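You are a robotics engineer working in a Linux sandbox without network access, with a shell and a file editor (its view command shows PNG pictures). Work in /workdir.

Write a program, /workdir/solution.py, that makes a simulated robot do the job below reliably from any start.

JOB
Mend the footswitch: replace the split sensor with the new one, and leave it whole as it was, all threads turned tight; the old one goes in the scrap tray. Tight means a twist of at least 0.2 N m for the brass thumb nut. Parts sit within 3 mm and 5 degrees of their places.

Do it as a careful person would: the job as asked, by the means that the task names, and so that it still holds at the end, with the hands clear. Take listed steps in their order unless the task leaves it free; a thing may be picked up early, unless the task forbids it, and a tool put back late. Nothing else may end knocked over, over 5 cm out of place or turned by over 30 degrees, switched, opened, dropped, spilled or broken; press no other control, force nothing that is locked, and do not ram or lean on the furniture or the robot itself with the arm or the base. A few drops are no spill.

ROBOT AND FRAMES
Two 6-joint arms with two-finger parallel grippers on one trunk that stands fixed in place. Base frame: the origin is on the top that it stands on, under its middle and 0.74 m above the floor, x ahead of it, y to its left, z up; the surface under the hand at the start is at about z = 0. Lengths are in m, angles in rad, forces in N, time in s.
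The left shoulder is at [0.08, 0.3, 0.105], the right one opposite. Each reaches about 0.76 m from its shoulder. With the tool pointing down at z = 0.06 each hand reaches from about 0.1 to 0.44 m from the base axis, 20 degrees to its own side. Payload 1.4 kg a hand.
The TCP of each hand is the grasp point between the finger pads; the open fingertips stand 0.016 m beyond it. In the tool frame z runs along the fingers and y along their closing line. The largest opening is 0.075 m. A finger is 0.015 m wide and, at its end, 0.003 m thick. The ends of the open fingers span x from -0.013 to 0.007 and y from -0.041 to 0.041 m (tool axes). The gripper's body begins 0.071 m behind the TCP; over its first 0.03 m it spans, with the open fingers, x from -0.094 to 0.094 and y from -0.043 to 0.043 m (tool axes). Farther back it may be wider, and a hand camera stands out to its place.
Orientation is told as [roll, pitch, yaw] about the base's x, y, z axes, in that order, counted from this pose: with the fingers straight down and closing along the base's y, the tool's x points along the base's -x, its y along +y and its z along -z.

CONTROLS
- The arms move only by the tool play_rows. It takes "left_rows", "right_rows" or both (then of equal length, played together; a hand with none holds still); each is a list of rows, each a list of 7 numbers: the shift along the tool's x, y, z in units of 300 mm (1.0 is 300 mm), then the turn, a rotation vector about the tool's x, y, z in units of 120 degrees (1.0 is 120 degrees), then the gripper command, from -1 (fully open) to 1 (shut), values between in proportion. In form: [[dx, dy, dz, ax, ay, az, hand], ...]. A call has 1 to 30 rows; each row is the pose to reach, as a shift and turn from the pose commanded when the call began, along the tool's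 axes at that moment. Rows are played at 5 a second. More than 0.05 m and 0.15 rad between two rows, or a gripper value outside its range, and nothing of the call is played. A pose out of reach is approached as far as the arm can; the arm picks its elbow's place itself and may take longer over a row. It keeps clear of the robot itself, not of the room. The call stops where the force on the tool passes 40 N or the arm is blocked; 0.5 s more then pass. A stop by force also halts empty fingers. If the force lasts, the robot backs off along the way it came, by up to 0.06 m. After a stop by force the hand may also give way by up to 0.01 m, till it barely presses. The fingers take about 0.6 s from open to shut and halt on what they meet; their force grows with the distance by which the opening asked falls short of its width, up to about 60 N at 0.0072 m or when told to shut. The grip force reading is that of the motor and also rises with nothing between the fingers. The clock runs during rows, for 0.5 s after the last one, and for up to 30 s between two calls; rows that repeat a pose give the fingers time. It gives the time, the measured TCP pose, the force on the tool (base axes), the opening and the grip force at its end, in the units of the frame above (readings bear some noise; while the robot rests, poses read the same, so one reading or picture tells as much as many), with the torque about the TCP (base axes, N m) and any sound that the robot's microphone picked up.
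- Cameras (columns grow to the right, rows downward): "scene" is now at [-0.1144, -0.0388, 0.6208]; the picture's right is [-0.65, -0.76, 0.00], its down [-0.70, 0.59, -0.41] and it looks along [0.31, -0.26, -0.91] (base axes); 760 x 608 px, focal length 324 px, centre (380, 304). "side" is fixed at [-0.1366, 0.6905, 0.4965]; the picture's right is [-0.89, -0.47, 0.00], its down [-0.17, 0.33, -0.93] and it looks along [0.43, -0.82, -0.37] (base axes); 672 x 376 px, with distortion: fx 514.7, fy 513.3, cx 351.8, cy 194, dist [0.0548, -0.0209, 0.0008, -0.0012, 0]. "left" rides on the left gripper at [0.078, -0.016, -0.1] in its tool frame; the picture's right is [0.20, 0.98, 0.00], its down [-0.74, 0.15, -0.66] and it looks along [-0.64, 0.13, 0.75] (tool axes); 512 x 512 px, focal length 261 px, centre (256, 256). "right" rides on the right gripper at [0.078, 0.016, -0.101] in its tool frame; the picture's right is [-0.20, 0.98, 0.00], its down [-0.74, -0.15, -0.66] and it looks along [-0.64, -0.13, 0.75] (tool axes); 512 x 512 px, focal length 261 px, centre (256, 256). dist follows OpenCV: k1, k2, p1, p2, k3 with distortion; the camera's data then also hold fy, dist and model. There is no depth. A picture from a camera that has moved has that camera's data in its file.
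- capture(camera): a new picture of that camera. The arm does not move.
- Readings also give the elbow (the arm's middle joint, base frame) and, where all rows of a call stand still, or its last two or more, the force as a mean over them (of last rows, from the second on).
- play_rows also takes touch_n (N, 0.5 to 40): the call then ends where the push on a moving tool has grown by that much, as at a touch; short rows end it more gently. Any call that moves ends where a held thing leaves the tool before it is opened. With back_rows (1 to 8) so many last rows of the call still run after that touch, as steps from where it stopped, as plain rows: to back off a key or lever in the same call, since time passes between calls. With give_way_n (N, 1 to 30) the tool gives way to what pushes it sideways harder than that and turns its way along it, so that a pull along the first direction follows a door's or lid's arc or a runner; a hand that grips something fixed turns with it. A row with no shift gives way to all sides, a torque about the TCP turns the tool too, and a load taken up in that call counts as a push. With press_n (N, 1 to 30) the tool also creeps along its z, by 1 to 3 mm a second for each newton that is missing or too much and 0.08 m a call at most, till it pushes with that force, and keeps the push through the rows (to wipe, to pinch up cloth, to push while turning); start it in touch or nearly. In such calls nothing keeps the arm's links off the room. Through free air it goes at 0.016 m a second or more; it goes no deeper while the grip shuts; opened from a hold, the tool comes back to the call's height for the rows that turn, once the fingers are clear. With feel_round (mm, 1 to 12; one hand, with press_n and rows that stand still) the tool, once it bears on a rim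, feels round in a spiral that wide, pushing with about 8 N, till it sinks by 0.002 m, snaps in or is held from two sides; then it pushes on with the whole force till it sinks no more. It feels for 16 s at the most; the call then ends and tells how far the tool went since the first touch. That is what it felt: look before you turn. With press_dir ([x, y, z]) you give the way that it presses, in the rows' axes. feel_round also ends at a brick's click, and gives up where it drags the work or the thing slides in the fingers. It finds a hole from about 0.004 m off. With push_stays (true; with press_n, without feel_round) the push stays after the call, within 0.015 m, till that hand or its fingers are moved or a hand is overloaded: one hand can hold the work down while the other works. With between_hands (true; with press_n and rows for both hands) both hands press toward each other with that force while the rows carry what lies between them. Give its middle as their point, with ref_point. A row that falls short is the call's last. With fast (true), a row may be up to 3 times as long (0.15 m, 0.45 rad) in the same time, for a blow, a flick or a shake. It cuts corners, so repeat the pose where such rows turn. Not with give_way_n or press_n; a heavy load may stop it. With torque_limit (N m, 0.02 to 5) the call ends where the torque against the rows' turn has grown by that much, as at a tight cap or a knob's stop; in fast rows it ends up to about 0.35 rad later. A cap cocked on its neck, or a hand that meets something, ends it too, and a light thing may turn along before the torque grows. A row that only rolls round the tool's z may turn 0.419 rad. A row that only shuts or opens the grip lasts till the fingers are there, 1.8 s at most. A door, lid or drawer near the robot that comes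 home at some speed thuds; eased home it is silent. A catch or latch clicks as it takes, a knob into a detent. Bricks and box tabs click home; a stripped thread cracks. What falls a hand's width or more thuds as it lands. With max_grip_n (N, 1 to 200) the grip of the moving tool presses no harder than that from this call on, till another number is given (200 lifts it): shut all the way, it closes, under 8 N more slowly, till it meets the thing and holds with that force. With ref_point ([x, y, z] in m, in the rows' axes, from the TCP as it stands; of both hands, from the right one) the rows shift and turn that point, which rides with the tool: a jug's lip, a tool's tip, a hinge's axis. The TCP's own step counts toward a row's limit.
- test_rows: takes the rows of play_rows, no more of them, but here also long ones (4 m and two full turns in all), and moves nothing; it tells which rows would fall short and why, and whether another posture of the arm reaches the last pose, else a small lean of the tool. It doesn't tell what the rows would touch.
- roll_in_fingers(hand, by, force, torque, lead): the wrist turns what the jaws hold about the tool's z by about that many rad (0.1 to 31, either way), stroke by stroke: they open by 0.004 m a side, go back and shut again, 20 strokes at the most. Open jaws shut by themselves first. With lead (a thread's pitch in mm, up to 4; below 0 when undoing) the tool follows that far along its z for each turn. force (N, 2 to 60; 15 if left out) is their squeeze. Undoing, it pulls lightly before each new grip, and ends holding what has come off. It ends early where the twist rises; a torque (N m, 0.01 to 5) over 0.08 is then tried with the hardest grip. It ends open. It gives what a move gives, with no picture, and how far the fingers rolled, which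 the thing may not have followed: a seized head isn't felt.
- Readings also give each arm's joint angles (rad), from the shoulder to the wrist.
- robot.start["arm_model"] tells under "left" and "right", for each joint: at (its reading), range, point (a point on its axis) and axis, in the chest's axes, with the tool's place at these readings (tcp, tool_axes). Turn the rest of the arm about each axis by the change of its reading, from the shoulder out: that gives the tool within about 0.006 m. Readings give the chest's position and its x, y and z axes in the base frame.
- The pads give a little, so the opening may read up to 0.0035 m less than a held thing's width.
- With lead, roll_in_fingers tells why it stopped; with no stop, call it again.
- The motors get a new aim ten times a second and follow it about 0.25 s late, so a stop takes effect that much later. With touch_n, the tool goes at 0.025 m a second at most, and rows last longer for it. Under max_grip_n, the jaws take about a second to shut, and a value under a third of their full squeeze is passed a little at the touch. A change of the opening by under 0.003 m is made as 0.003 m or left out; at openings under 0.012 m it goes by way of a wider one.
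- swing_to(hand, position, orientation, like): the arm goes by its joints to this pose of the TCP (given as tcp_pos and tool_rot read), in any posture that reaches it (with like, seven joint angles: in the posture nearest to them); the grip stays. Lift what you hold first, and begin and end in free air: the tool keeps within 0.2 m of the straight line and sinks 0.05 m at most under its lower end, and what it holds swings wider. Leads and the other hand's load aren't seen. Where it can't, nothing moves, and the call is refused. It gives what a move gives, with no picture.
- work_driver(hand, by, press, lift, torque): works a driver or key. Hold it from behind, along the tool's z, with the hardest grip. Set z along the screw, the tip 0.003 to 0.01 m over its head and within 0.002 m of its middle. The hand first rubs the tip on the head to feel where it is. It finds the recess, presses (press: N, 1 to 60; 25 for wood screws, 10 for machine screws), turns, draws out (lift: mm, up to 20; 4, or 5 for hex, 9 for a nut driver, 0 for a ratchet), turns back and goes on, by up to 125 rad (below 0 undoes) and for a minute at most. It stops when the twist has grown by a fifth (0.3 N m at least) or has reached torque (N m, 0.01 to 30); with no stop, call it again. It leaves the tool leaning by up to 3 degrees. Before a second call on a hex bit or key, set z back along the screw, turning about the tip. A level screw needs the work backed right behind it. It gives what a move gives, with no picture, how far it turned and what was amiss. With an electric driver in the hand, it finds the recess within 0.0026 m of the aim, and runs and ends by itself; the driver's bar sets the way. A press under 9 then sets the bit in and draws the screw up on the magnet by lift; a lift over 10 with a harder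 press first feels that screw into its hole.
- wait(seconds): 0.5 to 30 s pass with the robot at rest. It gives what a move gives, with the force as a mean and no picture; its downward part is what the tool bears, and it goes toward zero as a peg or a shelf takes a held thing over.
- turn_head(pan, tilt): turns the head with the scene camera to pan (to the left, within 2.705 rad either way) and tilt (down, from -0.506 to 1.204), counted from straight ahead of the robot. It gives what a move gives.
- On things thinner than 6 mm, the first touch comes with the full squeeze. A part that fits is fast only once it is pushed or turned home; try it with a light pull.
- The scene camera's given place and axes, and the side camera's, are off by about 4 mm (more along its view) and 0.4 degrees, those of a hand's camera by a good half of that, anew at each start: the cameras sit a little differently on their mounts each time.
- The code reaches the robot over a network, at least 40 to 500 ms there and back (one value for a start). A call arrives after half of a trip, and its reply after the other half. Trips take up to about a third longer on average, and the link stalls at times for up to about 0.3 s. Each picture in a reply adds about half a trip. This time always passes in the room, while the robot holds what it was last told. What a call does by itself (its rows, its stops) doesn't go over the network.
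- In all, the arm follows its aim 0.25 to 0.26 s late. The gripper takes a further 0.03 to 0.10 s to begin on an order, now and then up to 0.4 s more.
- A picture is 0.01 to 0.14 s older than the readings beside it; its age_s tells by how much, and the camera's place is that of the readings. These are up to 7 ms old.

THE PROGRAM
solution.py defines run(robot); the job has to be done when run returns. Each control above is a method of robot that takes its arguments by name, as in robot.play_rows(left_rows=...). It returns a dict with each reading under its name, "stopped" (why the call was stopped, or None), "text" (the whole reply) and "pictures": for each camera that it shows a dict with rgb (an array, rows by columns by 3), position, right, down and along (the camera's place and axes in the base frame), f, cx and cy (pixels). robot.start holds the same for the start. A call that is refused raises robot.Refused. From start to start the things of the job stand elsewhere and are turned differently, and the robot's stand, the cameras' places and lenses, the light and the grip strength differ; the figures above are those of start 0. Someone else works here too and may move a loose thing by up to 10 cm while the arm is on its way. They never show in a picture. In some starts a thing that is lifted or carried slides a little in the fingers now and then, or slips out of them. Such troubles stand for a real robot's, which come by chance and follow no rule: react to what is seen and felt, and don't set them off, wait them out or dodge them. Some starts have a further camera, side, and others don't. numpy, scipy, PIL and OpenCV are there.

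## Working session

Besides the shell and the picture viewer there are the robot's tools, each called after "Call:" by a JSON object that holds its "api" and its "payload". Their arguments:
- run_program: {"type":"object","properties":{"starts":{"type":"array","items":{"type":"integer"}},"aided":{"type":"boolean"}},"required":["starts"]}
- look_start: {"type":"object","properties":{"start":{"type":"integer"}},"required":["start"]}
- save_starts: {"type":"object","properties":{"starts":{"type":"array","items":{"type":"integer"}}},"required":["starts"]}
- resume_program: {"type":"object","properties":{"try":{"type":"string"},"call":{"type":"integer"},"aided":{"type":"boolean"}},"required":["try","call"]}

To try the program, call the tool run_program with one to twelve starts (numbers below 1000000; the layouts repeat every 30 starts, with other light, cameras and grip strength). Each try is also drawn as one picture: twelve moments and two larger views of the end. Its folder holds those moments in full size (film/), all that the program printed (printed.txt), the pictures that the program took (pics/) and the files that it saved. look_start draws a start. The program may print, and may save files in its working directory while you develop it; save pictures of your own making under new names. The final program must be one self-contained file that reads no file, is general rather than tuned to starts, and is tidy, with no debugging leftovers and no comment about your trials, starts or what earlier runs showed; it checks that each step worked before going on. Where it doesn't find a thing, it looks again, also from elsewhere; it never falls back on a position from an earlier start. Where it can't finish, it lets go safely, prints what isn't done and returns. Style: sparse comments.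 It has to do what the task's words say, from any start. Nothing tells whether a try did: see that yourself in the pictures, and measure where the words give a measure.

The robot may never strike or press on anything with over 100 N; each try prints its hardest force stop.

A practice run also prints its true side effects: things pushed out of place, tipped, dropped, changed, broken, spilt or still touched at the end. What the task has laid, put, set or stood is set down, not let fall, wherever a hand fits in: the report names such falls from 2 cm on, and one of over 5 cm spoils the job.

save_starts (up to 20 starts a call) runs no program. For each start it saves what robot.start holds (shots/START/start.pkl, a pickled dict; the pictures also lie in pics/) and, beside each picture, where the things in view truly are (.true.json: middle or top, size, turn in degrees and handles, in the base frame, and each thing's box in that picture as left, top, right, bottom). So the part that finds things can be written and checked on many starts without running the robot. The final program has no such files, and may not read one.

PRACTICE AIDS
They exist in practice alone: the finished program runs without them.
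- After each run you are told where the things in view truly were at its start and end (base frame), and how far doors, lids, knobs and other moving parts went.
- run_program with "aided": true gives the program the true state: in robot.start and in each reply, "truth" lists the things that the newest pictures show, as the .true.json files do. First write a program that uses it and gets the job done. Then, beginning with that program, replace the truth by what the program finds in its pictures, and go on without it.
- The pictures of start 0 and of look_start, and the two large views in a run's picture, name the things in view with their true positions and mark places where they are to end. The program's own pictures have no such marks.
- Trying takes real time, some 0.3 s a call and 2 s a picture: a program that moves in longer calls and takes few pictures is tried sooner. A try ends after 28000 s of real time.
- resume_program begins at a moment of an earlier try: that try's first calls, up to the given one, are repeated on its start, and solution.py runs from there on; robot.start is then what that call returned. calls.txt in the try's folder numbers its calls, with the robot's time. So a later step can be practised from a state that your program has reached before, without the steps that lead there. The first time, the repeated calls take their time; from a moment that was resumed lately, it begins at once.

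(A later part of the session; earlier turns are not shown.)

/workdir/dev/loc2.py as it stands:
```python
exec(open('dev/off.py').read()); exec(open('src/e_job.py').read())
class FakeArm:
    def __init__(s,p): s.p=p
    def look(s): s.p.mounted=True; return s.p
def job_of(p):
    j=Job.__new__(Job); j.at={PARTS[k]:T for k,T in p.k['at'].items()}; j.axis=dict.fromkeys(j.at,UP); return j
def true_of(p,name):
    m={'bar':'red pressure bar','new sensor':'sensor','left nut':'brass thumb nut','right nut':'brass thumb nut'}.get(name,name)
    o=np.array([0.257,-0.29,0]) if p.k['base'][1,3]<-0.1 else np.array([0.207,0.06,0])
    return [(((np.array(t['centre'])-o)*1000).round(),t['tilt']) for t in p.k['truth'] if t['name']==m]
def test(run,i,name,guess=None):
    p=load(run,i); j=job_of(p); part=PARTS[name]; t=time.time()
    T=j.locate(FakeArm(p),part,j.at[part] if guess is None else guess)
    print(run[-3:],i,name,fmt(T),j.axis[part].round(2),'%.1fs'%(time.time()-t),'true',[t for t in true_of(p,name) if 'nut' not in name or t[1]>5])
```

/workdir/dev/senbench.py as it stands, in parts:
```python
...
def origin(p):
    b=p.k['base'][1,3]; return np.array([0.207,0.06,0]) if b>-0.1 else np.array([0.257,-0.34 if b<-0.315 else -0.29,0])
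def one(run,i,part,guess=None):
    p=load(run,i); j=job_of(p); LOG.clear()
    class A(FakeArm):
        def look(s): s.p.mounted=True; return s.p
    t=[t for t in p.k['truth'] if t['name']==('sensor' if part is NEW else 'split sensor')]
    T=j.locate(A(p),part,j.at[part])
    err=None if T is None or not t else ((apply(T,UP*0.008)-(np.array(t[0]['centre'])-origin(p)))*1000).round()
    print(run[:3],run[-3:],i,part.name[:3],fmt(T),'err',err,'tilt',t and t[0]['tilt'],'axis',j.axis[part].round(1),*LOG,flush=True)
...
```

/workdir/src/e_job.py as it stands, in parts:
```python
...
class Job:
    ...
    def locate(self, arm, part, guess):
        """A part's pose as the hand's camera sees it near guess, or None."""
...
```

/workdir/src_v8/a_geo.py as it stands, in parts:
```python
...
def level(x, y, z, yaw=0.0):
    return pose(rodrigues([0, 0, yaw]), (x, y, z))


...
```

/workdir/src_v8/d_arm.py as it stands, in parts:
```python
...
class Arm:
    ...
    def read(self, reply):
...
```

```bash
cd /workdir; python3 - <<'E'
s=open('dev/senbench.py').read()
s=s.replace("T=j.locate(A(p),part,j.at[part])","T=j.locate(A(p),part,j.at[part] if j.at[part] is not None else level(*(np.array(t[0]['centre'])-origin(p))[:2],0,np.radians(t[0]['yaw']+90)))")
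open('dev/senbench.py','w').write(s)
E
grep "128 \|153 \|160 " /tmp/o2 | cut -c1-150; (python3 dev/senbench.py new '035_*16[89]' '035_*17?' '024_*' '034_*' > /tmp/o1 2>&1 &  python3 dev/senbench.py old '034_*' > /tmp/o2 2>&1; wait); grep -v "tilt 0 axis .0. 0. 1.. gold .[3-9]\.[0-9]* *[3-9]\.[0-9 ]*.$" /tmp/o1 | cut -c1-190; cut -c1-170 /tmp/o2
```

```text
035 128 34 spl [0.2 -0.2 11.0|0.0 0.0 0.3] err [ 1. -0.  0.] tilt 0 axis [0. 0. 1.]
035 128 35 spl [-0.0 -0.5 11.0|0.0 0.0 0.1] err [ 1. -1. -0.] tilt 0 axis [0. 0. 1.]
035 128 40 spl [-25.7 -258.8 9.2|0.4 0.2 12.0] err [ 1. -2.  5.] tilt 0 axis [0. 0. 1.]
024 153 28 spl [0.3 -0.2 11.0|-0.0 0.0 -0.1] err [ 0. -0.  0.] tilt 0 axis [0. 0. 1.]
024 153 29 spl [0.2 -0.3 11.0|-0.0 0.0 -0.1] err [ 0. -0.  0.] tilt 0 axis [0. 0. 1.]
024 153 33 spl [-41.1 -281.8 9.6|0.2 0.1 -16.2] err [-2. -2.  6.] tilt 0 axis [0. 0. 1.]
024 160 28 spl [-0.3 4.2 6.1|-0.5 0.0 -0.1] err [-0.  4. -5.] tilt 0 axis [0. 0. 1.] split 0.74
024 160 29 spl [0.7 -0.6 11.0|0.0 0.0 -0.1] err [ 1. -1. -0.] tilt 0 axis [0. 0. 1.]
024 160 33 spl [-33.8 -286.6 7.0|-1.1 -0.1 16.0] err [-2. -3.  3.] tilt 0 axis [0. 0. 1.]
024 146 37 new None err None tilt 0 axis [0. 0. 1.]
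024 146 38 new None err None tilt 0 axis [0. 0. 1.]
024 146 39 new [-19.9 320.2 0.0|0.0 0.0 -77.4] err [-1.  2.  0.] tilt 0 axis [0. 0. 1.] gold [3.  2.4]
024 157 43 new [-0.3 6.8 11.0|-0.0 0.0 0.2] err [ 1. -1. -4.] tilt 3 axis [0. 0. 1.] gold [5.1 4.6]
024 157 44 new [-0.1 6.4 11.0|0.0 -0.0 0.1] err [ 1. -2. -4.] tilt 3 axis [0. 0. 1.] gold [5.  4.7]
024 157 45 new [-0.3 5.9 11.0|0.0 -0.0 0.5] err [ 1. -2. -4.] tilt 3 axis [0. 0. 1.] gold [5.6 5.5]
034 113 54 new [3.7 294.6 -0.0|0.0 0.0 -74.2] err [-0.  1. -0.] tilt 0 axis [0. 0. 1.] gold [2.  1.7]
034 113 63 new [-29.5 40.0 1.9|-0.5 0.0 -159.3] err [ 1. -7. -9.] tilt 180 axis [-0. -0. -1.] gold [0. 0.] split 0.9 gold [0. 0.]
034 113 64 new [-30.8 46.9 16.3|-1.0 0.0 -159.3] err [-1. -0.  5.] tilt 180 axis [-0. -0. -1.] gold [0. 0.] split 0.73 gold [0. 0.]
034 113 65 new [-30.3 47.1 10.5|0.0 0.0 -159.5] err [-0.  0. -0.] tilt 180 axis [-0. -0. -1.] gold [0. 0.] split 0.76 gold [0. 0.]
034 113 85 new [0.3 7.9 14.1|-2.4 0.0 -179.7] err [-1. -0. -1.] tilt 177 axis [-0. -0. -1.] gold [0. 0.] split 0.83 gold [0. 0.]
034 113 86 new [0.4 7.8 12.9|-1.5 0.0 -179.9] err [-1. -0. -2.] tilt 177 axis [-0. -0. -1.] gold [0. 0.] split 0.79 gold [0. 0.]
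034 113 87 new [0.6 7.6 13.2|-2.0 0.0 -179.9] err [-0. -1. -2.] tilt 177 axis [-0. -0. -1.] gold [0. 0.] split 0.75 gold [0. 0.]
034 113 88 new [0.5 7.8 13.1|-1.7 0.0 -179.9] err [-1. -0. -2.] tilt 177 axis [-0. -0. -1.] gold [0. 0.] split 0.81 gold [0. 0.]
034 113 89 new [1.7 9.1 5.2|-8.3 0.0 -179.0] err [  1.  -0. -10.] tilt 177 axis [-0. -0. -1.] gold [0. 0.] split 0.77 gold [0. 0.]
034 113 123 new [62.7 -3.5 -6.3|5.7 0.1 179.9] err [-3. -5. -9.] tilt 21 axis [0. 0. 1.] gold [4. 4.]
034 113 124 new [64.2 -1.5 -1.8|-0.6 0.0 179.8] err [-2. -4. -5.] tilt 21 axis [0. 0. 1.] gold [4.5 4.9] split 0.87 gold [4.4 4.7]
034 113 125 new [63.5 0.6 -0.0|-0.0 0.0 179.7] err [-2. -1. -3.] tilt 21 axis [0. 0. 1.] gold [4.2 5. ]
034 113 126 new [63.9 0.7 -0.0|0.0 0.0 179.8] err [-2. -1. -3.] tilt 21 axis [0. 0. 1.] gold [4.8 5.1]
034 122 71 new [-6.9 144.0 10.3|-7.1 -0.4 -17.6] err [ 1. -0.  1.] tilt 7 axis [0. 0. 1.] gold [2.1 2.3]
034 122 72 new [-5.3 145.4 4.5|-2.3 -0.1 -16.9] err [ 3.  1. -5.] tilt 7 axis [0. 0. 1.] gold [4. 4.]
034 122 73 new [-5.0 145.5 5.1|-3.2 0.3 -16.8] err [ 3.  1. -4.] tilt 7 axis [0. 0. 1.] gold [5.2 3.7]
034 122 83 new [1.1 0.7 11.0|0.0 0.0 0.0] err [ 2.  1. -2.] tilt 2 axis [0. 0. 1.] gold [4.  3.8]
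034 106 48 spl [1.0 -0.6 11.0|0.0 -0.0 0.2] err [ 1. -1. -0.] tilt 0 axis [0. 0. 1.]
034 106 49 spl [0.7 -0.7 11.0|0.0 0.0 -0.1] err [ 1. -1. -0.] tilt 0 axis [0. 0. 1.]
034 106 52 spl [-21.6 -158.9 17.1|-10.8 0.0 9.1] err [ 0. -2. -8.] tilt 11 axis [0. 0. 1.] split 0.74
034 106 53 spl [-12.2 -153.9 1.1|-11.1 -0.0 5.1] err [  8.   2. -24.] tilt 11 axis [0. 0. 1.] split 0.66
034 106 54 spl [-6.4 -150.5 6.3|-1.8 0.0 9.5] err [ 14.   4. -19.] tilt 11 axis [0. 0. 1.] split 0.53
034 106 55 spl [-20.1 -152.3 26.6|-9.3 0.0 4.9] err [-0.  3.  1.] tilt 11 axis [0. 0. 1.] split 0.71
034 106 56 spl [-20.6 -152.0 35.4|-2.0 0.1 4.7] err [-1.  2. 10.] tilt 11 axis [0. 0. 1.]
034 106 57 spl None err None tilt 11 axis [0. 0. 1.] split 0.45
034 106 58 spl None err None tilt 11 axis [0. 0. 1.] split 0.45
034 106 59 spl [-6.9 -164.0 1.3|-10.1 0.0 4.8] err [ 13.  -9. -24.] tilt 11 axis [0. 0. 1.] split 0.59
034 106 60 spl [-26.5 -154.4 25.9|-11.0 0.0 8.1] err [-7.  1.  1.] tilt 11 axis [0. 0. 1.] split 0.71
034 106 61 spl [-20.8 -153.8 17.4|-2.4 0.0 4.3] err [-1.  1. -8.] tilt 11 axis [0. 0. 1.]
034 106 62 spl [-20.0 -152.9 13.6|0.5 -0.0 4.8] err [ -0.   1. -11.] tilt 11 axis [0. 0. 1.]
034 113 43 spl [0.0 0.1 11.0|0.0 0.0 -0.1] err [0. 0. 0.] tilt 0 axis [0. 0. 1.]
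034 113 44 spl [0.3 0.1 11.0|0.0 0.0 0.2] err [0. 0. 0.] tilt 0 axis [0. 0. 1.]
034 113 47 spl [0.5 -0.1 11.0|0.0 0.0 -0.4] err [-1. -0.  0.] tilt 0 axis [0. 0. 1.]
034 113 48 spl [0.8 -0.4 11.0|0.0 0.0 -0.1] err [-0. -0.  0.] tilt 0 axis [0. 0. 1.]
034 113 49 spl [1.0 -0.4 11.0|0.0 -0.0 0.2] err [ 0. -0.  0.] tilt 0 axis [0. 0. 1.]
034 113 53 spl [1.5 -284.6 4.0|0.0 -0.0 12.3] err [-1.  0.  0.] tilt 0 axis [0. 0. 1.]
034 119 50 spl [-0.1 0.1 11.0|0.0 -0.0 -0.2] err [-0.  0.  0.] tilt 0 axis [0. 0. 1.]
034 119 51 spl [0.2 0.1 11.0|0.0 0.0 -0.1] err [0. 0. 0.] tilt 0 axis [0. 0. 1.]
034 119 54 spl None err None tilt 99 axis [0. 0. 1.] split 0.45
034 119 55 spl [21.3 -122.2 14.3|-9.8 0.0 -8.9] err [  7.  10. -12.] tilt 99 axis [0. 0. 1.] split 0.78
034 119 56 spl [18.0 -133.5 29.6|-6.4 0.0 -10.4] err [ 3. -2.  4.] tilt 99 axis [0. 0. 1.]
034 119 57 spl [15.8 -131.6 26.4|-5.2 0.0 -7.2] err [1. 0. 0.] tilt 99 axis [0. 0. 1.] split 0.73
034 119 58 spl [-2.1 -204.5 13.6|0.3 0.0 -4.0] err [-17. -74. -12.] tilt 99 axis [0. 0. 1.] split 0.63
034 119 59 spl None err None tilt 99 axis [0. 0. 1.] split 0.45
034 119 60 spl [17.5 -130.4 24.0|-4.4 0.0 -6.3] err [ 3.  1. -2.] tilt 99 axis [0. 0. 1.] split 0.63
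034 119 61 spl [21.8 -110.2 5.2|-6.4 0.0 -7.8] err [  7.  22. -21.] tilt 99 axis [0. 0. 1.] split 0.83
034 122 48 spl [1.0 -0.6 11.0|0.0 0.0 0.2] err [ 2. -1. -0.] tilt 0 axis [0. 0. 1.]
034 122 49 spl [0.1 -0.7 11.0|0.0 0.0 0.1] err [ 1. -1. -0.] tilt 0 axis [0. 0. 1.]
034 122 52 spl [1.8 -127.7 12.0|10.3 0.0 0.7] err [ -1.   1. -25.] tilt 11 axis [0. 0. 1.] split 0.6
034 122 53 spl [16.2 -132.3 2.7|10.2 0.0 0.8] err [ 13.  -4. -34.] tilt 11 axis [0. 0. 1.] split 0.72
034 122 54 spl [7.0 -122.8 33.0|8.7 0.0 -0.4] err [ 4.  6. -4.] tilt 11 axis [0. 0. 1.] split 0.52
034 122 55 spl [-8.4 -151.7 5.6|12.7 0.0 0.1] err [-11. -23. -32.] tilt 11 axis [0. 0. 1.] split 0.7
034 122 56 spl [-1.8 -135.1 11.1|0.9 0.0 0.8] err [ -5.  -5. -26.] tilt 11 axis [0. 0. 1.]
034 122 57 spl [11.5 -142.7 14.1|1.4 0.1 -1.6] err [  9. -13. -23.] tilt 11 axis [0. 0. 1.] split 0.45
034 122 58 spl None err None tilt 11 axis [0. 0. 1.] split 0.45
034 122 59 spl [12.1 -132.0 22.5|-1.1 0.0 -6.1] err [  9.  -2. -15.] tilt 11 axis [0. 0. 1.] split 0.45
034 122 60 spl [-1.1 -143.6 22.9|11.5 0.0 0.5] err [ -4. -15. -14.] tilt 11 axis [0. 0. 1.] split 0.7
034 122 61 spl [1.1 -129.7 15.8|11.5 0.0 0.5] err [ -2.  -1. -21.] tilt 11 axis [0. 0. 1.] split 0.65
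034 122 62 spl [0.9 -129.5 21.1|11.7 0.0 0.7] err [ -2.  -1. -16.] tilt 11 axis [0. 0. 1.] split 0.52
034 122 66 spl [6.9 -277.0 4.0|-0.0 0.0 3.3] err [-0. -2.  0.] tilt 0 axis [0. 0. 1.]
034 144 46 spl [0.5 -0.2 11.0|0.0 0.0 0.0] err [ 1. -0. -0.] tilt 0 axis [0. 0. 1.]
034 144 47 spl [0.2 -0.5 11.0|0.0 0.0 -0.2] err [ 1. -0. -0.] tilt 0 axis [0. 0. 1.]
034 144 50 spl [9.3 -141.0 24.7|-9.5 0.0 -8.2] err [ 1.  0. -3.] tilt 54 axis [0. 0. 1.] split 0.67
034 144 51 spl [10.6 -141.9 4.0|-10.4 0.0 -9.1] err [  2.  -1. -24.] tilt 54 axis [0. 0. 1.] split 0.67
034 144 52 spl [17.4 -147.5 3.4|-9.1 0.0 -9.3] err [  9.  -6. -25.] tilt 54 axis [0. 0. 1.] split 0.79
034 144 53 spl [9.4 -140.7 25.6|-8.9 0.0 -8.6] err [ 1.  1. -2.] tilt 54 axis [0. 0. 1.] split 0.53
034 144 54 spl None err None tilt 54 axis [0. 0. 1.] split 0.45
034 144 55 spl [17.0 -189.6 1.3|1.7 -0.0 -4.7] err [  8. -50. -27.] tilt 54 axis [0. 0. 1.] split 0.72
034 144 56 spl None err None tilt 54 axis [0. 0. 1.] split 0.45
034 144 57 spl [16.6 -149.9 15.9|-0.3 0.0 -4.7] err [  8. -10. -12.] tilt 54 axis [0. 0. 1.] split 0.71
```

```bash
cd /workdir; grep -n "^MISHAP\|^Stopped\|checkpoint" runs/034_start122/log.txt | tail -22 | cut -c1-120; sed -n '/pic 79 /,/pic 88 /p' runs/034_start122/log.txt | grep -v "^  sight\|^    \|^  File\|^$\|run_path" | sed 's/aim-q \[[^]]*\] //; s/ play / /' | cut -c1-170 | head -60; grep "^  pic.*sensor" runs/034_start122/log.txt | tail -12 | cut -c1-200
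```

```text
16:=== checkpoint survey call 8 sim 15.6 real 26
76:MISHAP the left nut slipped out
177:=== checkpoint undo0 call 60 sim 124.7 real 230
237:MISHAP the right nut slipped out
415:MISHAP the right nut had fallen over
468:=== checkpoint undo1 call 151 sim 295.2 real 556
736:MISHAP the bar had fallen over
934:=== checkpoint baroff call 200 sim 370.3 real 688
967:MISHAP the split sensor slipped out
1154:=== checkpoint scrap call 265 sim 497.0 real 965
1196:MISHAP the new sensor slipped out
1287:=== checkpoint new call 310 sim 551.2 real 1077
1507:=== checkpoint baron call 337 sim 592.5 real 1162
1537:MISHAP the left nut slipped out
1743:=== checkpoint nut0 call 421 sim 736.6 real 1471
1771:MISHAP the right nut slipped out
1946:MISHAP the right nut had fallen over
2099:=== checkpoint nut1 call 538 sim 928.6 real 1782
  pic 79 sensor [0.255, -0.292, 0.033] yaw -91.0 tilt 3 z [0.022, 0.044]
  refine [-0.9 -0.2 22.1|-0.1 0.2 0.0] 49 61
  held [-0.3 0.4 -2.0|-1.7 0.1 179.7] 0.8 [-0.9 -0.2 22.1|-0.1 0.2 0.0]
  miss 0.9
  544s r 1  [-0.3 -0.1 40.9|-0.1 -1.6 89.8] w18.9 F [-0.8, -1.2, -1.1] M -0.01 G 27.9  
  pic 80 sensor [0.255, -0.292, 0.034] yaw -91.0 tilt 3 z [0.022, 0.045]
  refine [-0.4 -0.1 22.9|-0.1 0.1 -0.1] 50 61
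  held [-0.3 0.4 -2.0|-1.7 0.1 179.7] 0.82 [-0.4 -0.1 22.9|-0.1 0.1 -0.1]
  miss 0.51
  546s r 4  [-0.8 0.5 29.2|0.3 -1.5 89.9] w18.9 F [-0.4, -0.4, -0.3] M 0.03 G 27.6  
  pic 81 sensor [0.255, -0.291, 0.023] yaw -90.0 tilt 3 z [0.012, 0.034]
  refine [-0.3 0.4 11.9|-0.1 0.3 0.1] 43 61
  held [-0.4 0.4 -2.0|-1.7 0.1 179.7] 0.7 [-0.3 0.4 11.9|-0.1 0.3 0.1]
  548s r 1  [0.3 -0.3 28.6|-0.1 -1.7 89.5] w18.9 F [0.7, 0.6, 3.3] M 0.0 G 27.0  
  pic 82 sensor [0.256, -0.291, 0.022] yaw -91.0 tilt 3 z [0.011, 0.033]
  refine [0.4 0.6 11.2|0.0 0.1 -0.1] 42 61
  held [-0.3 0.4 -2.0|-1.7 0.1 179.7] 0.69 [0.4 0.6 11.2|0.0 0.1 -0.1]
  550s r 1  [-0.0 0.8 28.8|-0.0 -1.7 89.8] w32.9 F [-0.1, 0.5, 0.4] M -0.01 G 0.0  
  551s r 4  [-0.8 1.2 69.6|-0.0 -1.6 89.8] w32.9 F [-0.2, -1.7, -0.5] M 0.06 G 0.0  
  pic 83 sensor [0.256, -0.29, 0.021] yaw -90.0 tilt 2 z [0.011, 0.032]
  spot new sensor [0.4 2.6 11.2|0.0 0.0 0.0] 1.0
  refine [0.8 0.2 12.3|-0.9 0.2 -0.2] 69 79
  refine [1.1 0.7 11.0|0.0 0.0 0.0] 71 79
=== checkpoint new call 310 sim 551.2 real 1077
  553s r 1  [0.0 0.5 76.5|-0.1 -1.6 89.7] w32.9 F [-0.1, -0.1, -1.3] M 0.03 G 0.1  
  559s r 27  [82.3 71.8 84.1|-0.1 0.3 -89.4] w35.9 F [0.2, -0.5, 1.2] M 0.02 G 0.1  
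  pic 84 sensor [0.256, -0.29, 0.021] yaw -90.0 tilt 2 z [0.011, 0.032]
  spot bar [83.1 43.8 0.0|0.0 0.0 0.0] 0.87
  refine [82.7 43.0 -6.1|-0.2 0.1 0.6] 126 204
  refine [83.7 49.1 -0.0|0.0 0.0 0.6] 77 183
  561s r 3  [82.8 78.0 39.8|-0.1 0.1 -89.5] w35.9 F [0.2, -0.2, 0.7] M 0.04 G 0.1  
  pic 85 sensor [0.256, -0.29, 0.021] yaw -90.0 tilt 2 z [0.011, 0.032]
  spot bar [83.7 49.1 -0.0|0.0 0.0 0.0] 0.85
  refine [82.6 43.0 -5.6|-0.1 0.0 0.8] 109 208
  refine [83.5 61.7 -0.6|-3.7 0.1 1.6] 73 195
  refine [89.7 76.7 28.7|1.1 -0.0 0.5] 52 120
  refine [83.1 51.8 -2.9|-1.5 0.8 1.1] 86 168
  refine [82.9 50.7 -4.0|-1.7 2.0 1.1] 81 172
  refine [76.0 52.4 5.3|-2.8 79.8 -1.9] 79 170
  refine [76.0 51.5 5.6|-5.7 80.0 -4.6] 70 176
  refine [91.3 51.6 6.5|-0.0 -68.5 0.7] 71 174
  refine [91.4 51.3 6.7|0.6 -68.8 0.1] 65 176
  refine [76.4 52.0 12.0|-6.2 84.8 -5.2] 90 174
  refine [76.4 52.4 12.4|-6.4 84.8 -5.5] 76 172
  refine [93.2 50.8 14.0|0.1 79.6 0.8] 88 203
  refine [93.2 50.4 14.3|1.0 79.6 1.7] 73 178
  refine [76.3 53.6 15.6|-0.6 -63.8 1.3] 90 177
  refine [76.3 52.6 17.0|-1.5 -65.4 2.3] 84 177
  refine [93.4 51.9 15.1|0.1 80.3 0.8] 80 166
  refine [93.5 52.2 15.6|1.9 80.9 2.5] 73 168
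  refine [82.0 64.6 -4.4|-1.1 10.3 0.8] 84 151
  refine [81.7 64.8 -5.4|-0.5 10.2 0.8] 78 155
  refine [75.8 66.5 4.9|-1.2 79.5 -0.4] 83 152
  refine [75.7 66.6 4.9|-2.2 79.7 -1.3] 76 159
  refine [91.1 65.2 6.1|0.1 -68.1 0.6] 76 156
  refine [91.1 64.7 6.1|0.7 -68.6 -0.0] 69 158
  refine [76.1 67.2 11.3|-1.6 84.4 -0.8] 82 159
  refine [76.1 67.7 11.5|-2.8 84.3 -2.0] 70 158
  refine [92.8 64.8 13.4|0.3 78.6 1.0] 74 198
  refine [92.9 63.8 13.9|1.9 79.5 2.5] 60 165
  pic 81 sensor [0.255, -0.291, 0.023] yaw -90.0 tilt 3 z [0.012, 0.034]
  pic 82 sensor [0.256, -0.291, 0.022] yaw -91.0 tilt 3 z [0.011, 0.033]
  pic 83 sensor [0.256, -0.29, 0.021] yaw -90.0 tilt 2 z [0.011, 0.032]
  pic 84 sensor [0.256, -0.29, 0.021] yaw -90.0 tilt 2 z [0.011, 0.032]
  pic 85 sensor [0.256, -0.29, 0.021] yaw -90.0 tilt 2 z [0.011, 0.032]
  pic 86 sensor [0.256, -0.29, 0.021] yaw -90.0 tilt 2 z [0.011, 0.032]
  pic 87 sensor [0.256, -0.29, 0.021] yaw -90.0 tilt 2 z [0.011, 0.032]
  pic 88 sensor [0.256, -0.29, 0.021] yaw -90.0 tilt 2 z [0.011, 0.032]; red pressure bar [0.336, -0.246, 0.059] yaw -89.0 tilt 0 z [0.049, 0.068]
  pic 89 sensor [0.256, -0.29, 0.021] yaw -90.0 tilt 2 z [0.011, 0.032]; red pressure bar [0.255, -0.29, 0.058] yaw -90.0 tilt 0 z [0.049, 0.068]
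  pic 90 sensor [0.256, -0.29, 0.021] yaw -90.0 tilt 2 z [0.011, 0.032]; red pressure bar [0.255, -0.29, 0.054] yaw -90.0 tilt 1 z [0.045, 0.064]
  pic 91 sensor [0.256, -0.29, 0.021] yaw -90.0 tilt 2 z [0.011, 0.032]; red pressure bar [0.256, -0.29, 0.055] yaw -90.0 tilt 0 z [0.046, 0.065]
  pic 92 sensor [0.256, -0.29, 0.021] yaw -90.0 tilt 2 z [0.011, 0.032]; red pressure bar [0.256, -0.29, 0.045] yaw -90.0 tilt 0 z [0.035, 0.055]
```

```bash
cd /workdir && ls && wc -l src/* && cat build.sh && diff -r src src_v8 | head -300
```

```text
__pycache__
build.sh
buildx.sh
crop.py
dev
kv.py
lg.sh
mont.py
pics
rect.py
runs
shots
solution.py
src
src_v1
src_v2
src_v3
src_v4
src_v5
src_v6
src_v7
src_v8
start0
summ.py
   97 src/a_geo.py
  238 src/b_edges.py
  153 src/c_parts.py
  357 src/d_arm.py
   92 src/dev.py
  708 src/e_job.py
   18 src/x1.py
   47 src/x10.py
   25 src/x2.py
   31 src/x3.py
   57 src/x4.py
   24 src/x5.py
   41 src/x6.py
   13 src/x7.py
   26 src/x8.py
   15 src/x9.py
 1942 total
#!/bin/bash
# usage: build.sh [RUN CHECKPOINT|- -] [STOP]
cd /workdir
if [ -n "$1" ] && [ "$1" != - ]; then R="('$1','$2')"; grep "checkpoint $2 " runs/$1/log.txt; else R=None; fi
{ cat src/a_geo.py src/b_edges.py src/c_parts.py src/d_arm.py src/dev.py; echo "RESUME = $R; STOP = '$3'; DROP = '$DROP'.split()"; cat src/e_job.py; } > solution.py
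python3 -m py_compile solution.py; date
diff -r src/b_edges.py src_v8/b_edges.py
9,17d8
< def brown(r, g, b):
<     """Tells what is a little redder than the wood around it."""
<     wood = (r > 1.6 * b) & (r < 1.7 * g) & (g < 2.2 * b)
<     if not wood.any():
<         return 0 * r
<     red, yellow = (ratio / np.median(ratio[wood]) for ratio in (r / g, g / b))
<     return ramp(red, 1.01, 1.04) * ramp(red, 1.25, 1.15) * ramp(yellow, 1.1, 1.04) * ramp(yellow, 0.8, 0.87)
< 
< 
19d9
<     "brown": brown,
diff -r src/c_parts.py src_v8/c_parts.py
33c33
< UPRIGHT, ROCK, ROLL_BAR, ROLL_SIDE, ROLL_FLAT = 0.88, 0.68, 0.65, 0.85, 1.03
---
> UPRIGHT, ROCK, ROLL_BAR, ROLL_SENSOR = 0.88, 0.68, 0.65, 0.85
79,80d78
< OLD_BODY = Part("split sensor", OLD.size, [("brown", (0, 0, 0.014), (0.011, 0.066))])
< 
93c91
<     """A part's pose, fitted from a guess T at how it has fallen, and a score for the fit."""
---
>     """The pose of a nut or of the bar, fitted from a guess T at how it has fallen, and a score for the fit."""
99,124c97,99
<         edges = box_outline(part.boxes, apply(inv(T), picture.pose[:3, 3]), "reddish" if part is BAR else "any")
<         T, share = refine(picture, T, (0.003, 0.005, 0.004, 0.05, 0.2, 0.03), [(edges, reach) for reach in reaches])
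<     return T, red_within(picture, T) * (share > 0.3 and T[2, 2] > -0.62) if part is BAR else share
< 
< 
< def fit_sensor(picture, part, T):
<     """The pose of a sensor near T by its outline, however it is propped, but as if not rolled; or None."""
<     eye, best, least = picture.pose[:3, 3], None, 0.45
<     ray = apply(T, part.patches[0][1] * UP) - eye
<     for z, along, pitch, roll in itertools.product((0.016, 0.028, 0.04), (0, 0.01, -0.01), (0, 0.2, -0.2), (0, 0.8, 1.57, -0.8)):
<         middle = level(*(eye + ray * (z - eye[2]) / ray[2]), heading(T)) @ twist([0, along, -0.006, pitch, 0, 0])
<         other, share = fit_fallen(picture, part, middle @ twist([0, 0, 0, 0, roll, 0]) @ shift(z=-0.008))
<         if share > least:
<             best, least = other @ shift(z=0.008), share
<     note("  split", best, round(least, 2))  # dev
<     if best is None:
<         return None
<     return level(*best[:3, 3], heading(best)) @ twist([0, 0, -0.008, np.arcsin(best[2, 1]), 0, 0])
< 
< 
< def gold_side(picture, T):
<     """Where the new sensor at T shows its gold bands: up, up and to one side, or down if not at all."""
<     bands = [[(x, end * y, 0.016) for y in np.arange(0.064, 0.078, 0.002) for end in (1, -1)] for x in (0.0055, -0.0055)]
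<     right, left = picture.top_view(apply(T, bands), "yellow")[0].sum(1) > 1.5
<     note("  gold", picture.top_view(apply(T, bands), "yellow")[0].sum(1) / 1000)  # dev
<     return T[:3, 0] * (int(right) - int(left)) + UP * (1 if right or left else -1)
---
>         edges = box_outline(part.boxes, apply(inv(T), picture.pose[:3, 3]), "reddish")
>         T, share = refine(picture, T, (0.003, 0.005, 0.003, 0.03, 0.2, 0.03), [(edges, reach) for reach in reaches])
>     return T, red_within(picture, T) * (share > 0.3 and T[2, 2] > -0.62)
diff -r src/e_job.py src_v8/e_job.py
97,100c97,100
<         if part is OLD and share < 0.4 and radius > 0.05:
<             other, more = spot(picture, OLD_BODY, raised(around, 0.014)[:3, 3], radius)
<             if more > 0.1:
<                 T, share = other, 0.4
---
>         for z in (0.004, 0.013, 0.022, 0.031) if part is OLD and share < 0.4 and radius > 0.1 else ():
>             other, more = spot(picture, part, raised(around, z)[:3, 3], radius)
>             if more > share:
>                 T, share = other, more
111c111
<         """Notes where the top of a part near T points. If it has fallen over, gives an upright pose in its place.
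---
>         """Notes where the top of a nut or of the bar near T points. If not up, gives an upright pose in its place.
116,122d115
<         if part is NEW and upright is not None:
<             self.axis[part] = gold_side(picture, upright)
<         if part in (OLD, NEW) and (share < 0.42 or (self.axis[part] != UP).any()):
<             T = fit_sensor(picture, part, T)
<             if part is NEW and T is not None:
<                 self.axis[part] = gold_side(picture, T)
<             return T
157c150
<             return fit_sensor(picture, part, guess) if part is OLD else None
---
>             return None
341,342c334,335
<         places = [*itertools.product((0.1, 0.115), (0, 0.05, 0.1, 0.15, 0.2, -0.05)), (0.115, 0.3), (0.135, 0.3)]
<         for yaw, (x, y) in itertools.product(sorted((0, np.pi), key=lambda yaw: abs(wrap(yaw - now))), places):
---
>         for yaw, x, y in itertools.product(sorted((0, np.pi), key=lambda yaw: abs(wrap(yaw - now))),
>                                            (0.1, 0.115), (0, 0.05, 0.1, 0.15, 0.2, -0.05)):
351a345
>         top, angle = np.array([0.3, 0, 0]), ROLL_SENSOR * (arm.width < part.width)
354,359c348
<             known, angle = arm.width < 0.022, ROLL_BAR * (arm.width > 0.014)
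<         elif arm.width < part.width - 0.0035:
<             known, angle = True, ROLL_SIDE
<         else:
<             known, angle = False, ROLL_FLAT * (self.axis[part][2] < 0)
<         top = (0.3, 0, 0) + known * self.axis[part]
---
>             top, angle = top + self.axis[part] * (arm.width < 0.022), ROLL_BAR * (arm.width > 0.014)
664,665c653
<         if (T is None or self.axis[part][2] < UPRIGHT
<                 or norm(abs(apply(T, part.ends)) - abs(apply(goal, part.ends)), axis=1).max() > 0.002):
---
>         if T is None or norm(abs(apply(T, part.ends)) - abs(apply(goal, part.ends)), axis=1).max() > 0.002:
```

```bash
cd /workdir && cat src/a_geo.py src/b_edges.py
```

```text
import contextlib
import copy
import itertools

import cv2
import numpy as np
from scipy.linalg import block_diag
from scipy.ndimage import gaussian_filter1d, map_coordinates
from scipy.spatial.transform import Rotation

inv = np.linalg.inv
norm = np.linalg.norm
DOWN = np.diag([-1.0, 1.0, -1.0])
UP = np.array([0.0, 0.0, 1.0])
CORNERS = np.array(list(itertools.product((-1, 1), (-1, 1), (0, 1))))


class Trouble(Exception):
    """A step could not be done."""


class Mishap(Trouble):
    """A step went wrong, but can be begun again."""


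# ---------------------------------------------------------------- poses

def pose(turn=None, at=(0, 0, 0)):
    T = np.eye(4)
    if turn is not None:
        T[:3, :3] = turn
    T[:3, 3] = at
    return T


def shift(x=0.0, y=0.0, z=0.0):
    return pose(None, (x, y, z))


def rodrigues(vector):
    return cv2.Rodrigues(np.array(vector, float))[0]


def level(x, y, z, yaw=0.0):
    return pose(rodrigues([0, 0, yaw]), (x, y, z))


def downward(x, y, z, yaw=0.0):
    return level(x, y, z, yaw) @ pose(DOWN)


def twist(x):
    return pose(rodrigues(x[3:]), x[:3])


def untwist(T):
    return np.r_[T[:3, 3], Rotation.from_matrix(T[:3, :3]).as_rotvec()]


def apply(T, points):
    return np.asarray(points) @ T[:3, :3].T + T[:3, 3]


def heading(T):
    """Yaw of an upright part or of a tool that points down."""
    return np.arctan2(-T[0, 1], T[1, 1])


def wrap(angle, period=2 * np.pi):
    return (angle + period / 2) % period - period / 2


def aligned(T, other):
    """T, turned end for end if that brings its heading nearer to the other's."""
    return T @ level(0, 0, 0, np.pi * (abs(wrap(heading(T) - heading(other))) > np.pi / 2))


def lean(T):
    return np.arccos(min(1.0, abs(T[2, 2])))


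def flattened(T, z):
    return level(T[0, 3], T[1, 3], z, heading(T))


def raised(T, z):
    return shift(z=z - T[2, 3]) @ T


def apart(A, B):
    return norm(A[:2, 3] - B[:2, 3])


def gap(solids, points):
    """How far points lie outside of boxes, each given by the pose of its foot, half its width and length, and its height."""
    return np.min([(abs(apply(inv(T), points) - (0, 0, height / 2)) - (x, y, height / 2)).max(-1)
                   for T, (x, y, height) in solids], axis=0)


# ---------------------------------------------------------------- pictures

def ramp(value, low, high):
    return np.clip((value - low) / (high - low), 0, 1)


def brown(r, g, b):
    """Tells what is a little redder than the wood around it."""
    wood = (r > 1.6 * b) & (r < 1.7 * g) & (g < 2.2 * b)
    if not wood.any():
        return 0 * r
    red, yellow = (ratio / np.median(ratio[wood]) for ratio in (r / g, g / b))
    return ramp(red, 1.01, 1.04) * ramp(red, 1.25, 1.15) * ramp(yellow, 1.1, 1.04) * ramp(yellow, 0.8, 0.87)


COLOURS = {
    "brown": brown,
    "blue": lambda r, g, b: ramp(b / r, 1.1, 1.5) * ramp(b / g, 1.05, 1.2),
    "red": lambda r, g, b: ramp(r / g, 1.7, 2.6) * ramp(g / b, 0.75, 0.95),
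    "yellow": lambda r, g, b: ramp(g / b, 1.9, 2.7) * ramp(g / r, 0.45, 0.6),
    "green": lambda r, g, b: ramp(g / r, 0.86, 0.96) * ramp(g / np.sqrt(r * b), 1.13, 1.22) * ramp(g / b, 1.15, 1.3)}


class Picture:
    """A camera picture with the colour channels in which the parts' edges show."""

    def __init__(self, data):
        self.f = data["f"]
        self.centre = np.array([data["cx"], data["cy"]]) - 0.5
        axes = np.array([data["right"], data["down"], data["along"]]).T
        self.pose = pose(Rotation.from_matrix(axes).as_matrix(), data["position"])
        self.rgb = np.asarray(data["rgb"], np.float32)
        self.size = np.array(self.rgb.shape[1::-1])
        self.hidden = np.zeros(self.rgb.shape[:2], np.uint8)
        r, g, b = self.planes = cv2.split(self.rgb)
        total = r + g + b + 20
        blue = ((b - r) / total > 0.1).astype(np.uint8)
        patch = cv2.morphologyEx(blue, cv2.MORPH_CLOSE, np.ones((13, 13), np.uint8))
        self.channel = {
            "blue": b - r, "patch": cv2.GaussianBlur(patch * np.float32(100), (0, 0), 1),
            "bluish": 300 * (b - r) / total, "reddish": 300 * (r - g) / total, "greenish": 300 * (g - r) / total,
            "yellowish": 300 * (g - b) / total, "light": total / 3, "dark": -self.rgb.max(2)}

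    def project(self, T, points):
        v = apply(T, points)
        return v[..., :2] / np.maximum(v[..., 2:], 1e-3) * self.f + self.centre

    def sample(self, image, u):
        return map_coordinates(image, [u[..., 1], u[..., 0]], order=1, mode="nearest")

    def shows(self, u):
        inside = ((u > 3) & (u < self.size - 4)).all(-1)
        return inside & (self.sample(self.hidden, u) == 0)

    def hull(self, T, points):
        return cv2.convexHull(np.clip(self.project(T, points), -2000, 2000).astype(np.int32))

    def cover(self, T, points, margin=5):
        """Marks the outline of these points as hidden."""
        if apply(T, points)[:, 2].min() < 0.01:
            return
        hull = self.hull(T, points)
        cv2.fillPoly(self.hidden, [hull], 255)
        cv2.polylines(self.hidden, [hull], True, 255, margin)

    def top_view(self, points, colour):
        """How much each of these places shows of a colour, and whether it is in view."""
        u = self.project(inv(self.pose), points)
        r, g, b = (self.sample(image, u) + 5 for image in self.planes)
        seen = self.shows(u)
        return COLOURS[colour](r, g, b) * seen, seen

    def find_edges(self, T, edges, reach):
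        """Looks across each point of an outline for its edge: model points, pixels, normals."""
        points, along, reach = edges.points, edges.along, reach * edges.span
        if edges.side:
            sight = inv(T)[:3, 3] - points
            facing = ((sight * np.cross(along, edges.up)).sum(1) * edges.side > 0) & (sight @ edges.up > 0)
            points, along = points[facing], along[facing]
        u = self.project(T, points)
        seen = self.shows(u)
        points, u = points[seen], u[seen]
        t = self.project(T, points + 1e-4 * along[seen]) - u
        t /= norm(t, axis=1, keepdims=True) + 1e-12
        n = np.c_[-t[:, 1], t[:, 0]]
        s = np.arange(-reach - 3, reach + 3.01, 0.5)
        grid = u[:, None] + s[None, :, None] * n[:, None]

        def fall(image):
            profile = sum(self.sample(image, grid + k * t[:, None]) for k in (-1, 0, 1)) / 3
            return -2 * gaussian_filter1d(profile, 1.4, axis=1, order=1)

        rows = np.arange(len(u))
        slope = change = norm([fall(image) for image in self.planes], axis=0)
        if edges.channel != "any":
            slope = fall(self.channel[edges.channel])
        best = np.argmax(slope[:, 6:-6] * (1 - 0.3 * (s[6:-6] / reach) ** 2), 1) + 6
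        strong = (slope[rows, best] > edges.contrast) & (slope[rows, best] >= np.maximum(slope[rows, best - 1], slope[rows, best + 1]))
        if edges.channel.endswith("ish"):
            # Blur shifts the edge of a colour ratio towards its darker side.
            slope = change
            best = np.argmax(change * (abs(s - s[best, None]) <= 2) * (1 - 0.1 * (s - s[best, None]) ** 2), 1)
        a, b, c = (slope[rows, best + k] for k in (-1, 0, 1))
        offset = s[best] + 0.5 * np.clip(0.5 * (a - c) / np.minimum(a - 2 * b + c, -1e-6), -1, 1)
        found = u + offset[:, None] * n
        good = strong & self.shows(found)
        return points[good], found[good], n[good], len(u)

    def matches(self, T, edges):
        """How many points of an outline lie on an edge."""
        points, pixels, normals, _ = self.find_edges(T, edges, 2)
        return (abs(((self.project(T, points) - pixels) * normals).sum(1)) < 0.7).sum()


class Edges:
    """Points on an outline that has more of a colour channel to its left than to its right.

    With side 1 only the stretch that faces the camera counts, with -1 the one turned away.
    An edge that cannot be mistaken is looked for span times as far as others.
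    """

    def __init__(self, corners, channel, contrast=5, side=0, step=0.003, closed=True, span=1, up=UP):
        corners = np.array(corners, float)
        points, along = [], []
        for a, b in zip(corners, np.roll(corners, -1, 0) if closed else corners[1:]):
            count = max(1, round(norm((b - a) / step)))
            points += [a + (b - a) * (k + 0.5) / count for k in range(count)]
            along += [(b - a) / norm(b - a)] * count
        self.points, self.along = np.array(points), np.array(along)
        self.channel, self.contrast, self.side, self.span, self.up = channel, contrast, side, span, up

    def clearance(self, eye, solids, begin=0.0, end=0.7):
        """How far the line from each point to the eye keeps off these solids, between two shares of its length."""
        rays = self.points[:, None] + (eye - self.points)[:, None] * np.linspace(begin, end, 60)[:, None]
        return gap(solids, rays).min(1)

    def only(self, chosen):
        part = copy.copy(self)
        part.points, part.along = self.points[chosen], self.along[chosen]
        return part


def rectangle(x0, x1, y0, y1, z):
    return [(x0, y0, z), (x1, y0, z), (x1, y1, z), (x0, y1, z)]


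def circle(radius, z, count=40, x=0.0, y=0.0):
    a = np.arange(count) * 2 * np.pi / count
    radius /= np.cos(np.pi / count)
    return np.c_[x + radius * np.cos(a), y + radius * np.sin(a), np.full(count, z)]


def silhouette(outline, height, channel, contrast=8, **options):
    """The edges of an upright solid on this outline: its top's far ones and its foot's near ones."""
    return [Edges(np.add(outline, (0, 0, height)), channel, contrast, side=-1, **options),
            Edges(outline, channel, contrast, side=1, **options)]


def box_outline(sizes, eye, channel):
    """The edges that bound a solid of such boxes as seen from eye, however it lies."""
    faces, solids = [], [(shift(), size) for size in sizes]
    for size, turn in itertools.product(sizes, ((0, 0, 0), (1, 0, 0), (2, 0, 0), (-1, 0, 0), (0, 1, 0), (0, -1, 0))):
        R, half = rodrigues(np.multiply(turn, np.pi / 2)), np.multiply(size, (1, 1, 0.5))
        x, y, z = abs(half @ R)
        edges = Edges(rectangle(-x, x, -y, y, z) @ R.T + half * UP, channel, 8, side=-1, up=R @ UP)
        faces.append(edges.only(edges.clearance(eye, solids, -0.25, 0.25) > -0.0003))
    return faces


def fit(picture, place, spread, stages, start=None):
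    """Fits outlines to a picture.

    place(x) is the part's pose in the camera for the unknowns x, whose prior covariance is spread;
    stages lists (outlines, reach in pixels). Gives x, its covariance, and how many points
    lie on an edge and how many were in view.
    """
    prior = inv(spread)
    x = np.zeros(len(prior)) if start is None else np.array(start, float)
    for outlines, reach in stages:
        found = [picture.find_edges(place(x), edges, reach) for edges in outlines]
        points, pixels, normals = (np.concatenate([f[k] for f in found]) for k in range(3))
        scale = max(0.4, reach / 4)

        def miss(x):
            return ((picture.project(place(x), points) - pixels) * normals).sum(1)

        r = miss(x)
        J = np.array([(miss(x + 1e-5 * d) - r) / 1e-5 for d in np.eye(len(x))]).T
        for k in range(5):
            weight = 1 / (1 + (r / (scale * (3 if k == 0 else 1))) ** 2) ** 2 / (2 * scale) ** 2
            information = J.T @ (J * weight[:, None]) + prior
            x = x - np.linalg.solve(information, J.T @ (weight * r) + prior @ x)
            r = miss(x)
    return x, inv(information), int((abs(r) < 0.7).sum()), sum(f[3] for f in found)


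def refine(picture, T, loose, stages):
    """A part's pose, fitted from T, which is off by about loose along and about its axes."""
    view = inv(picture.pose) @ T
    x, _, good, seen = fit(picture, lambda x: view @ twist(x), np.diag(np.maximum(loose, 1e-6) ** 2), stages)
    note("  refine", T @ twist(x), good, seen)  # dev
    return T @ twist(x), good / max(seen, 12)


def spot(picture, part, around, radius, yaws=None):
    """Where a part's colours fit best within radius of a place: its pose, and about the share of it that shows."""
    cell = 0.002 if radius < 0.2 else 0.004 if part.size[1] > 0.09 else 0.003
    half = int((max(part.size[:2]) + 0.025) / cell)
    count = int(radius / cell) + half
    x, y = np.meshgrid(*[np.arange(-count, count + 1) * cell] * 2, indexing="ij")
    near = (np.hypot(x, y) <= radius) * (1 - np.minimum(np.hypot(x, y), 0.1))
    kx, ky = (v[count - half:count + half + 1, count - half:count + half + 1] for v in (x, y))
    maps = []
    for colour, (_, _, z), _ in part.patches:
        points = np.stack([x, y, np.full_like(x, z)], -1) + around
        shown, seen = picture.top_view(points, colour)
        maps.append(np.float32([shown, seen | (part is OLD)]))
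    best, found = 0, None
    for yaw in part.yaws if yaws is None else yaws:
        u, v = kx * np.cos(yaw) + ky * np.sin(yaw), ky * np.cos(yaw) - kx * np.sin(yaw)
        score, area = 0, 0
        for (shown, seen), (_, middle, sizes) in zip(maps, part.patches):
            if len(sizes) == 1:
                outside = np.hypot(u, v) - sizes[0]
            else:
                outside = np.maximum(abs(u - middle[0]) - sizes[0], abs(v - middle[1]) - sizes[1])
            inside = ramp(outside, cell / 2, -cell / 2)
            around_it = ramp(outside, 0.005, 0.014) * (outside < 0.022)
            weight = 1.2 * inside + 0.3 * ramp(outside, 0.012, -0.004) - 0.5 * around_it
            score = score + cv2.filter2D(shown, -1, weight) - cv2.filter2D(seen, -1, 0.5 * inside)
            area += inside.sum()
        k = np.unravel_index(np.argmax(score * near), score.shape)
        if score[k] / area > best:
            best, found = score[k] / area, level(x[k] + around[0], y[k] + around[1], around[2], yaw)
    note("  spot", part.name, found, round(best, 2))  # dev
    return found, best
```

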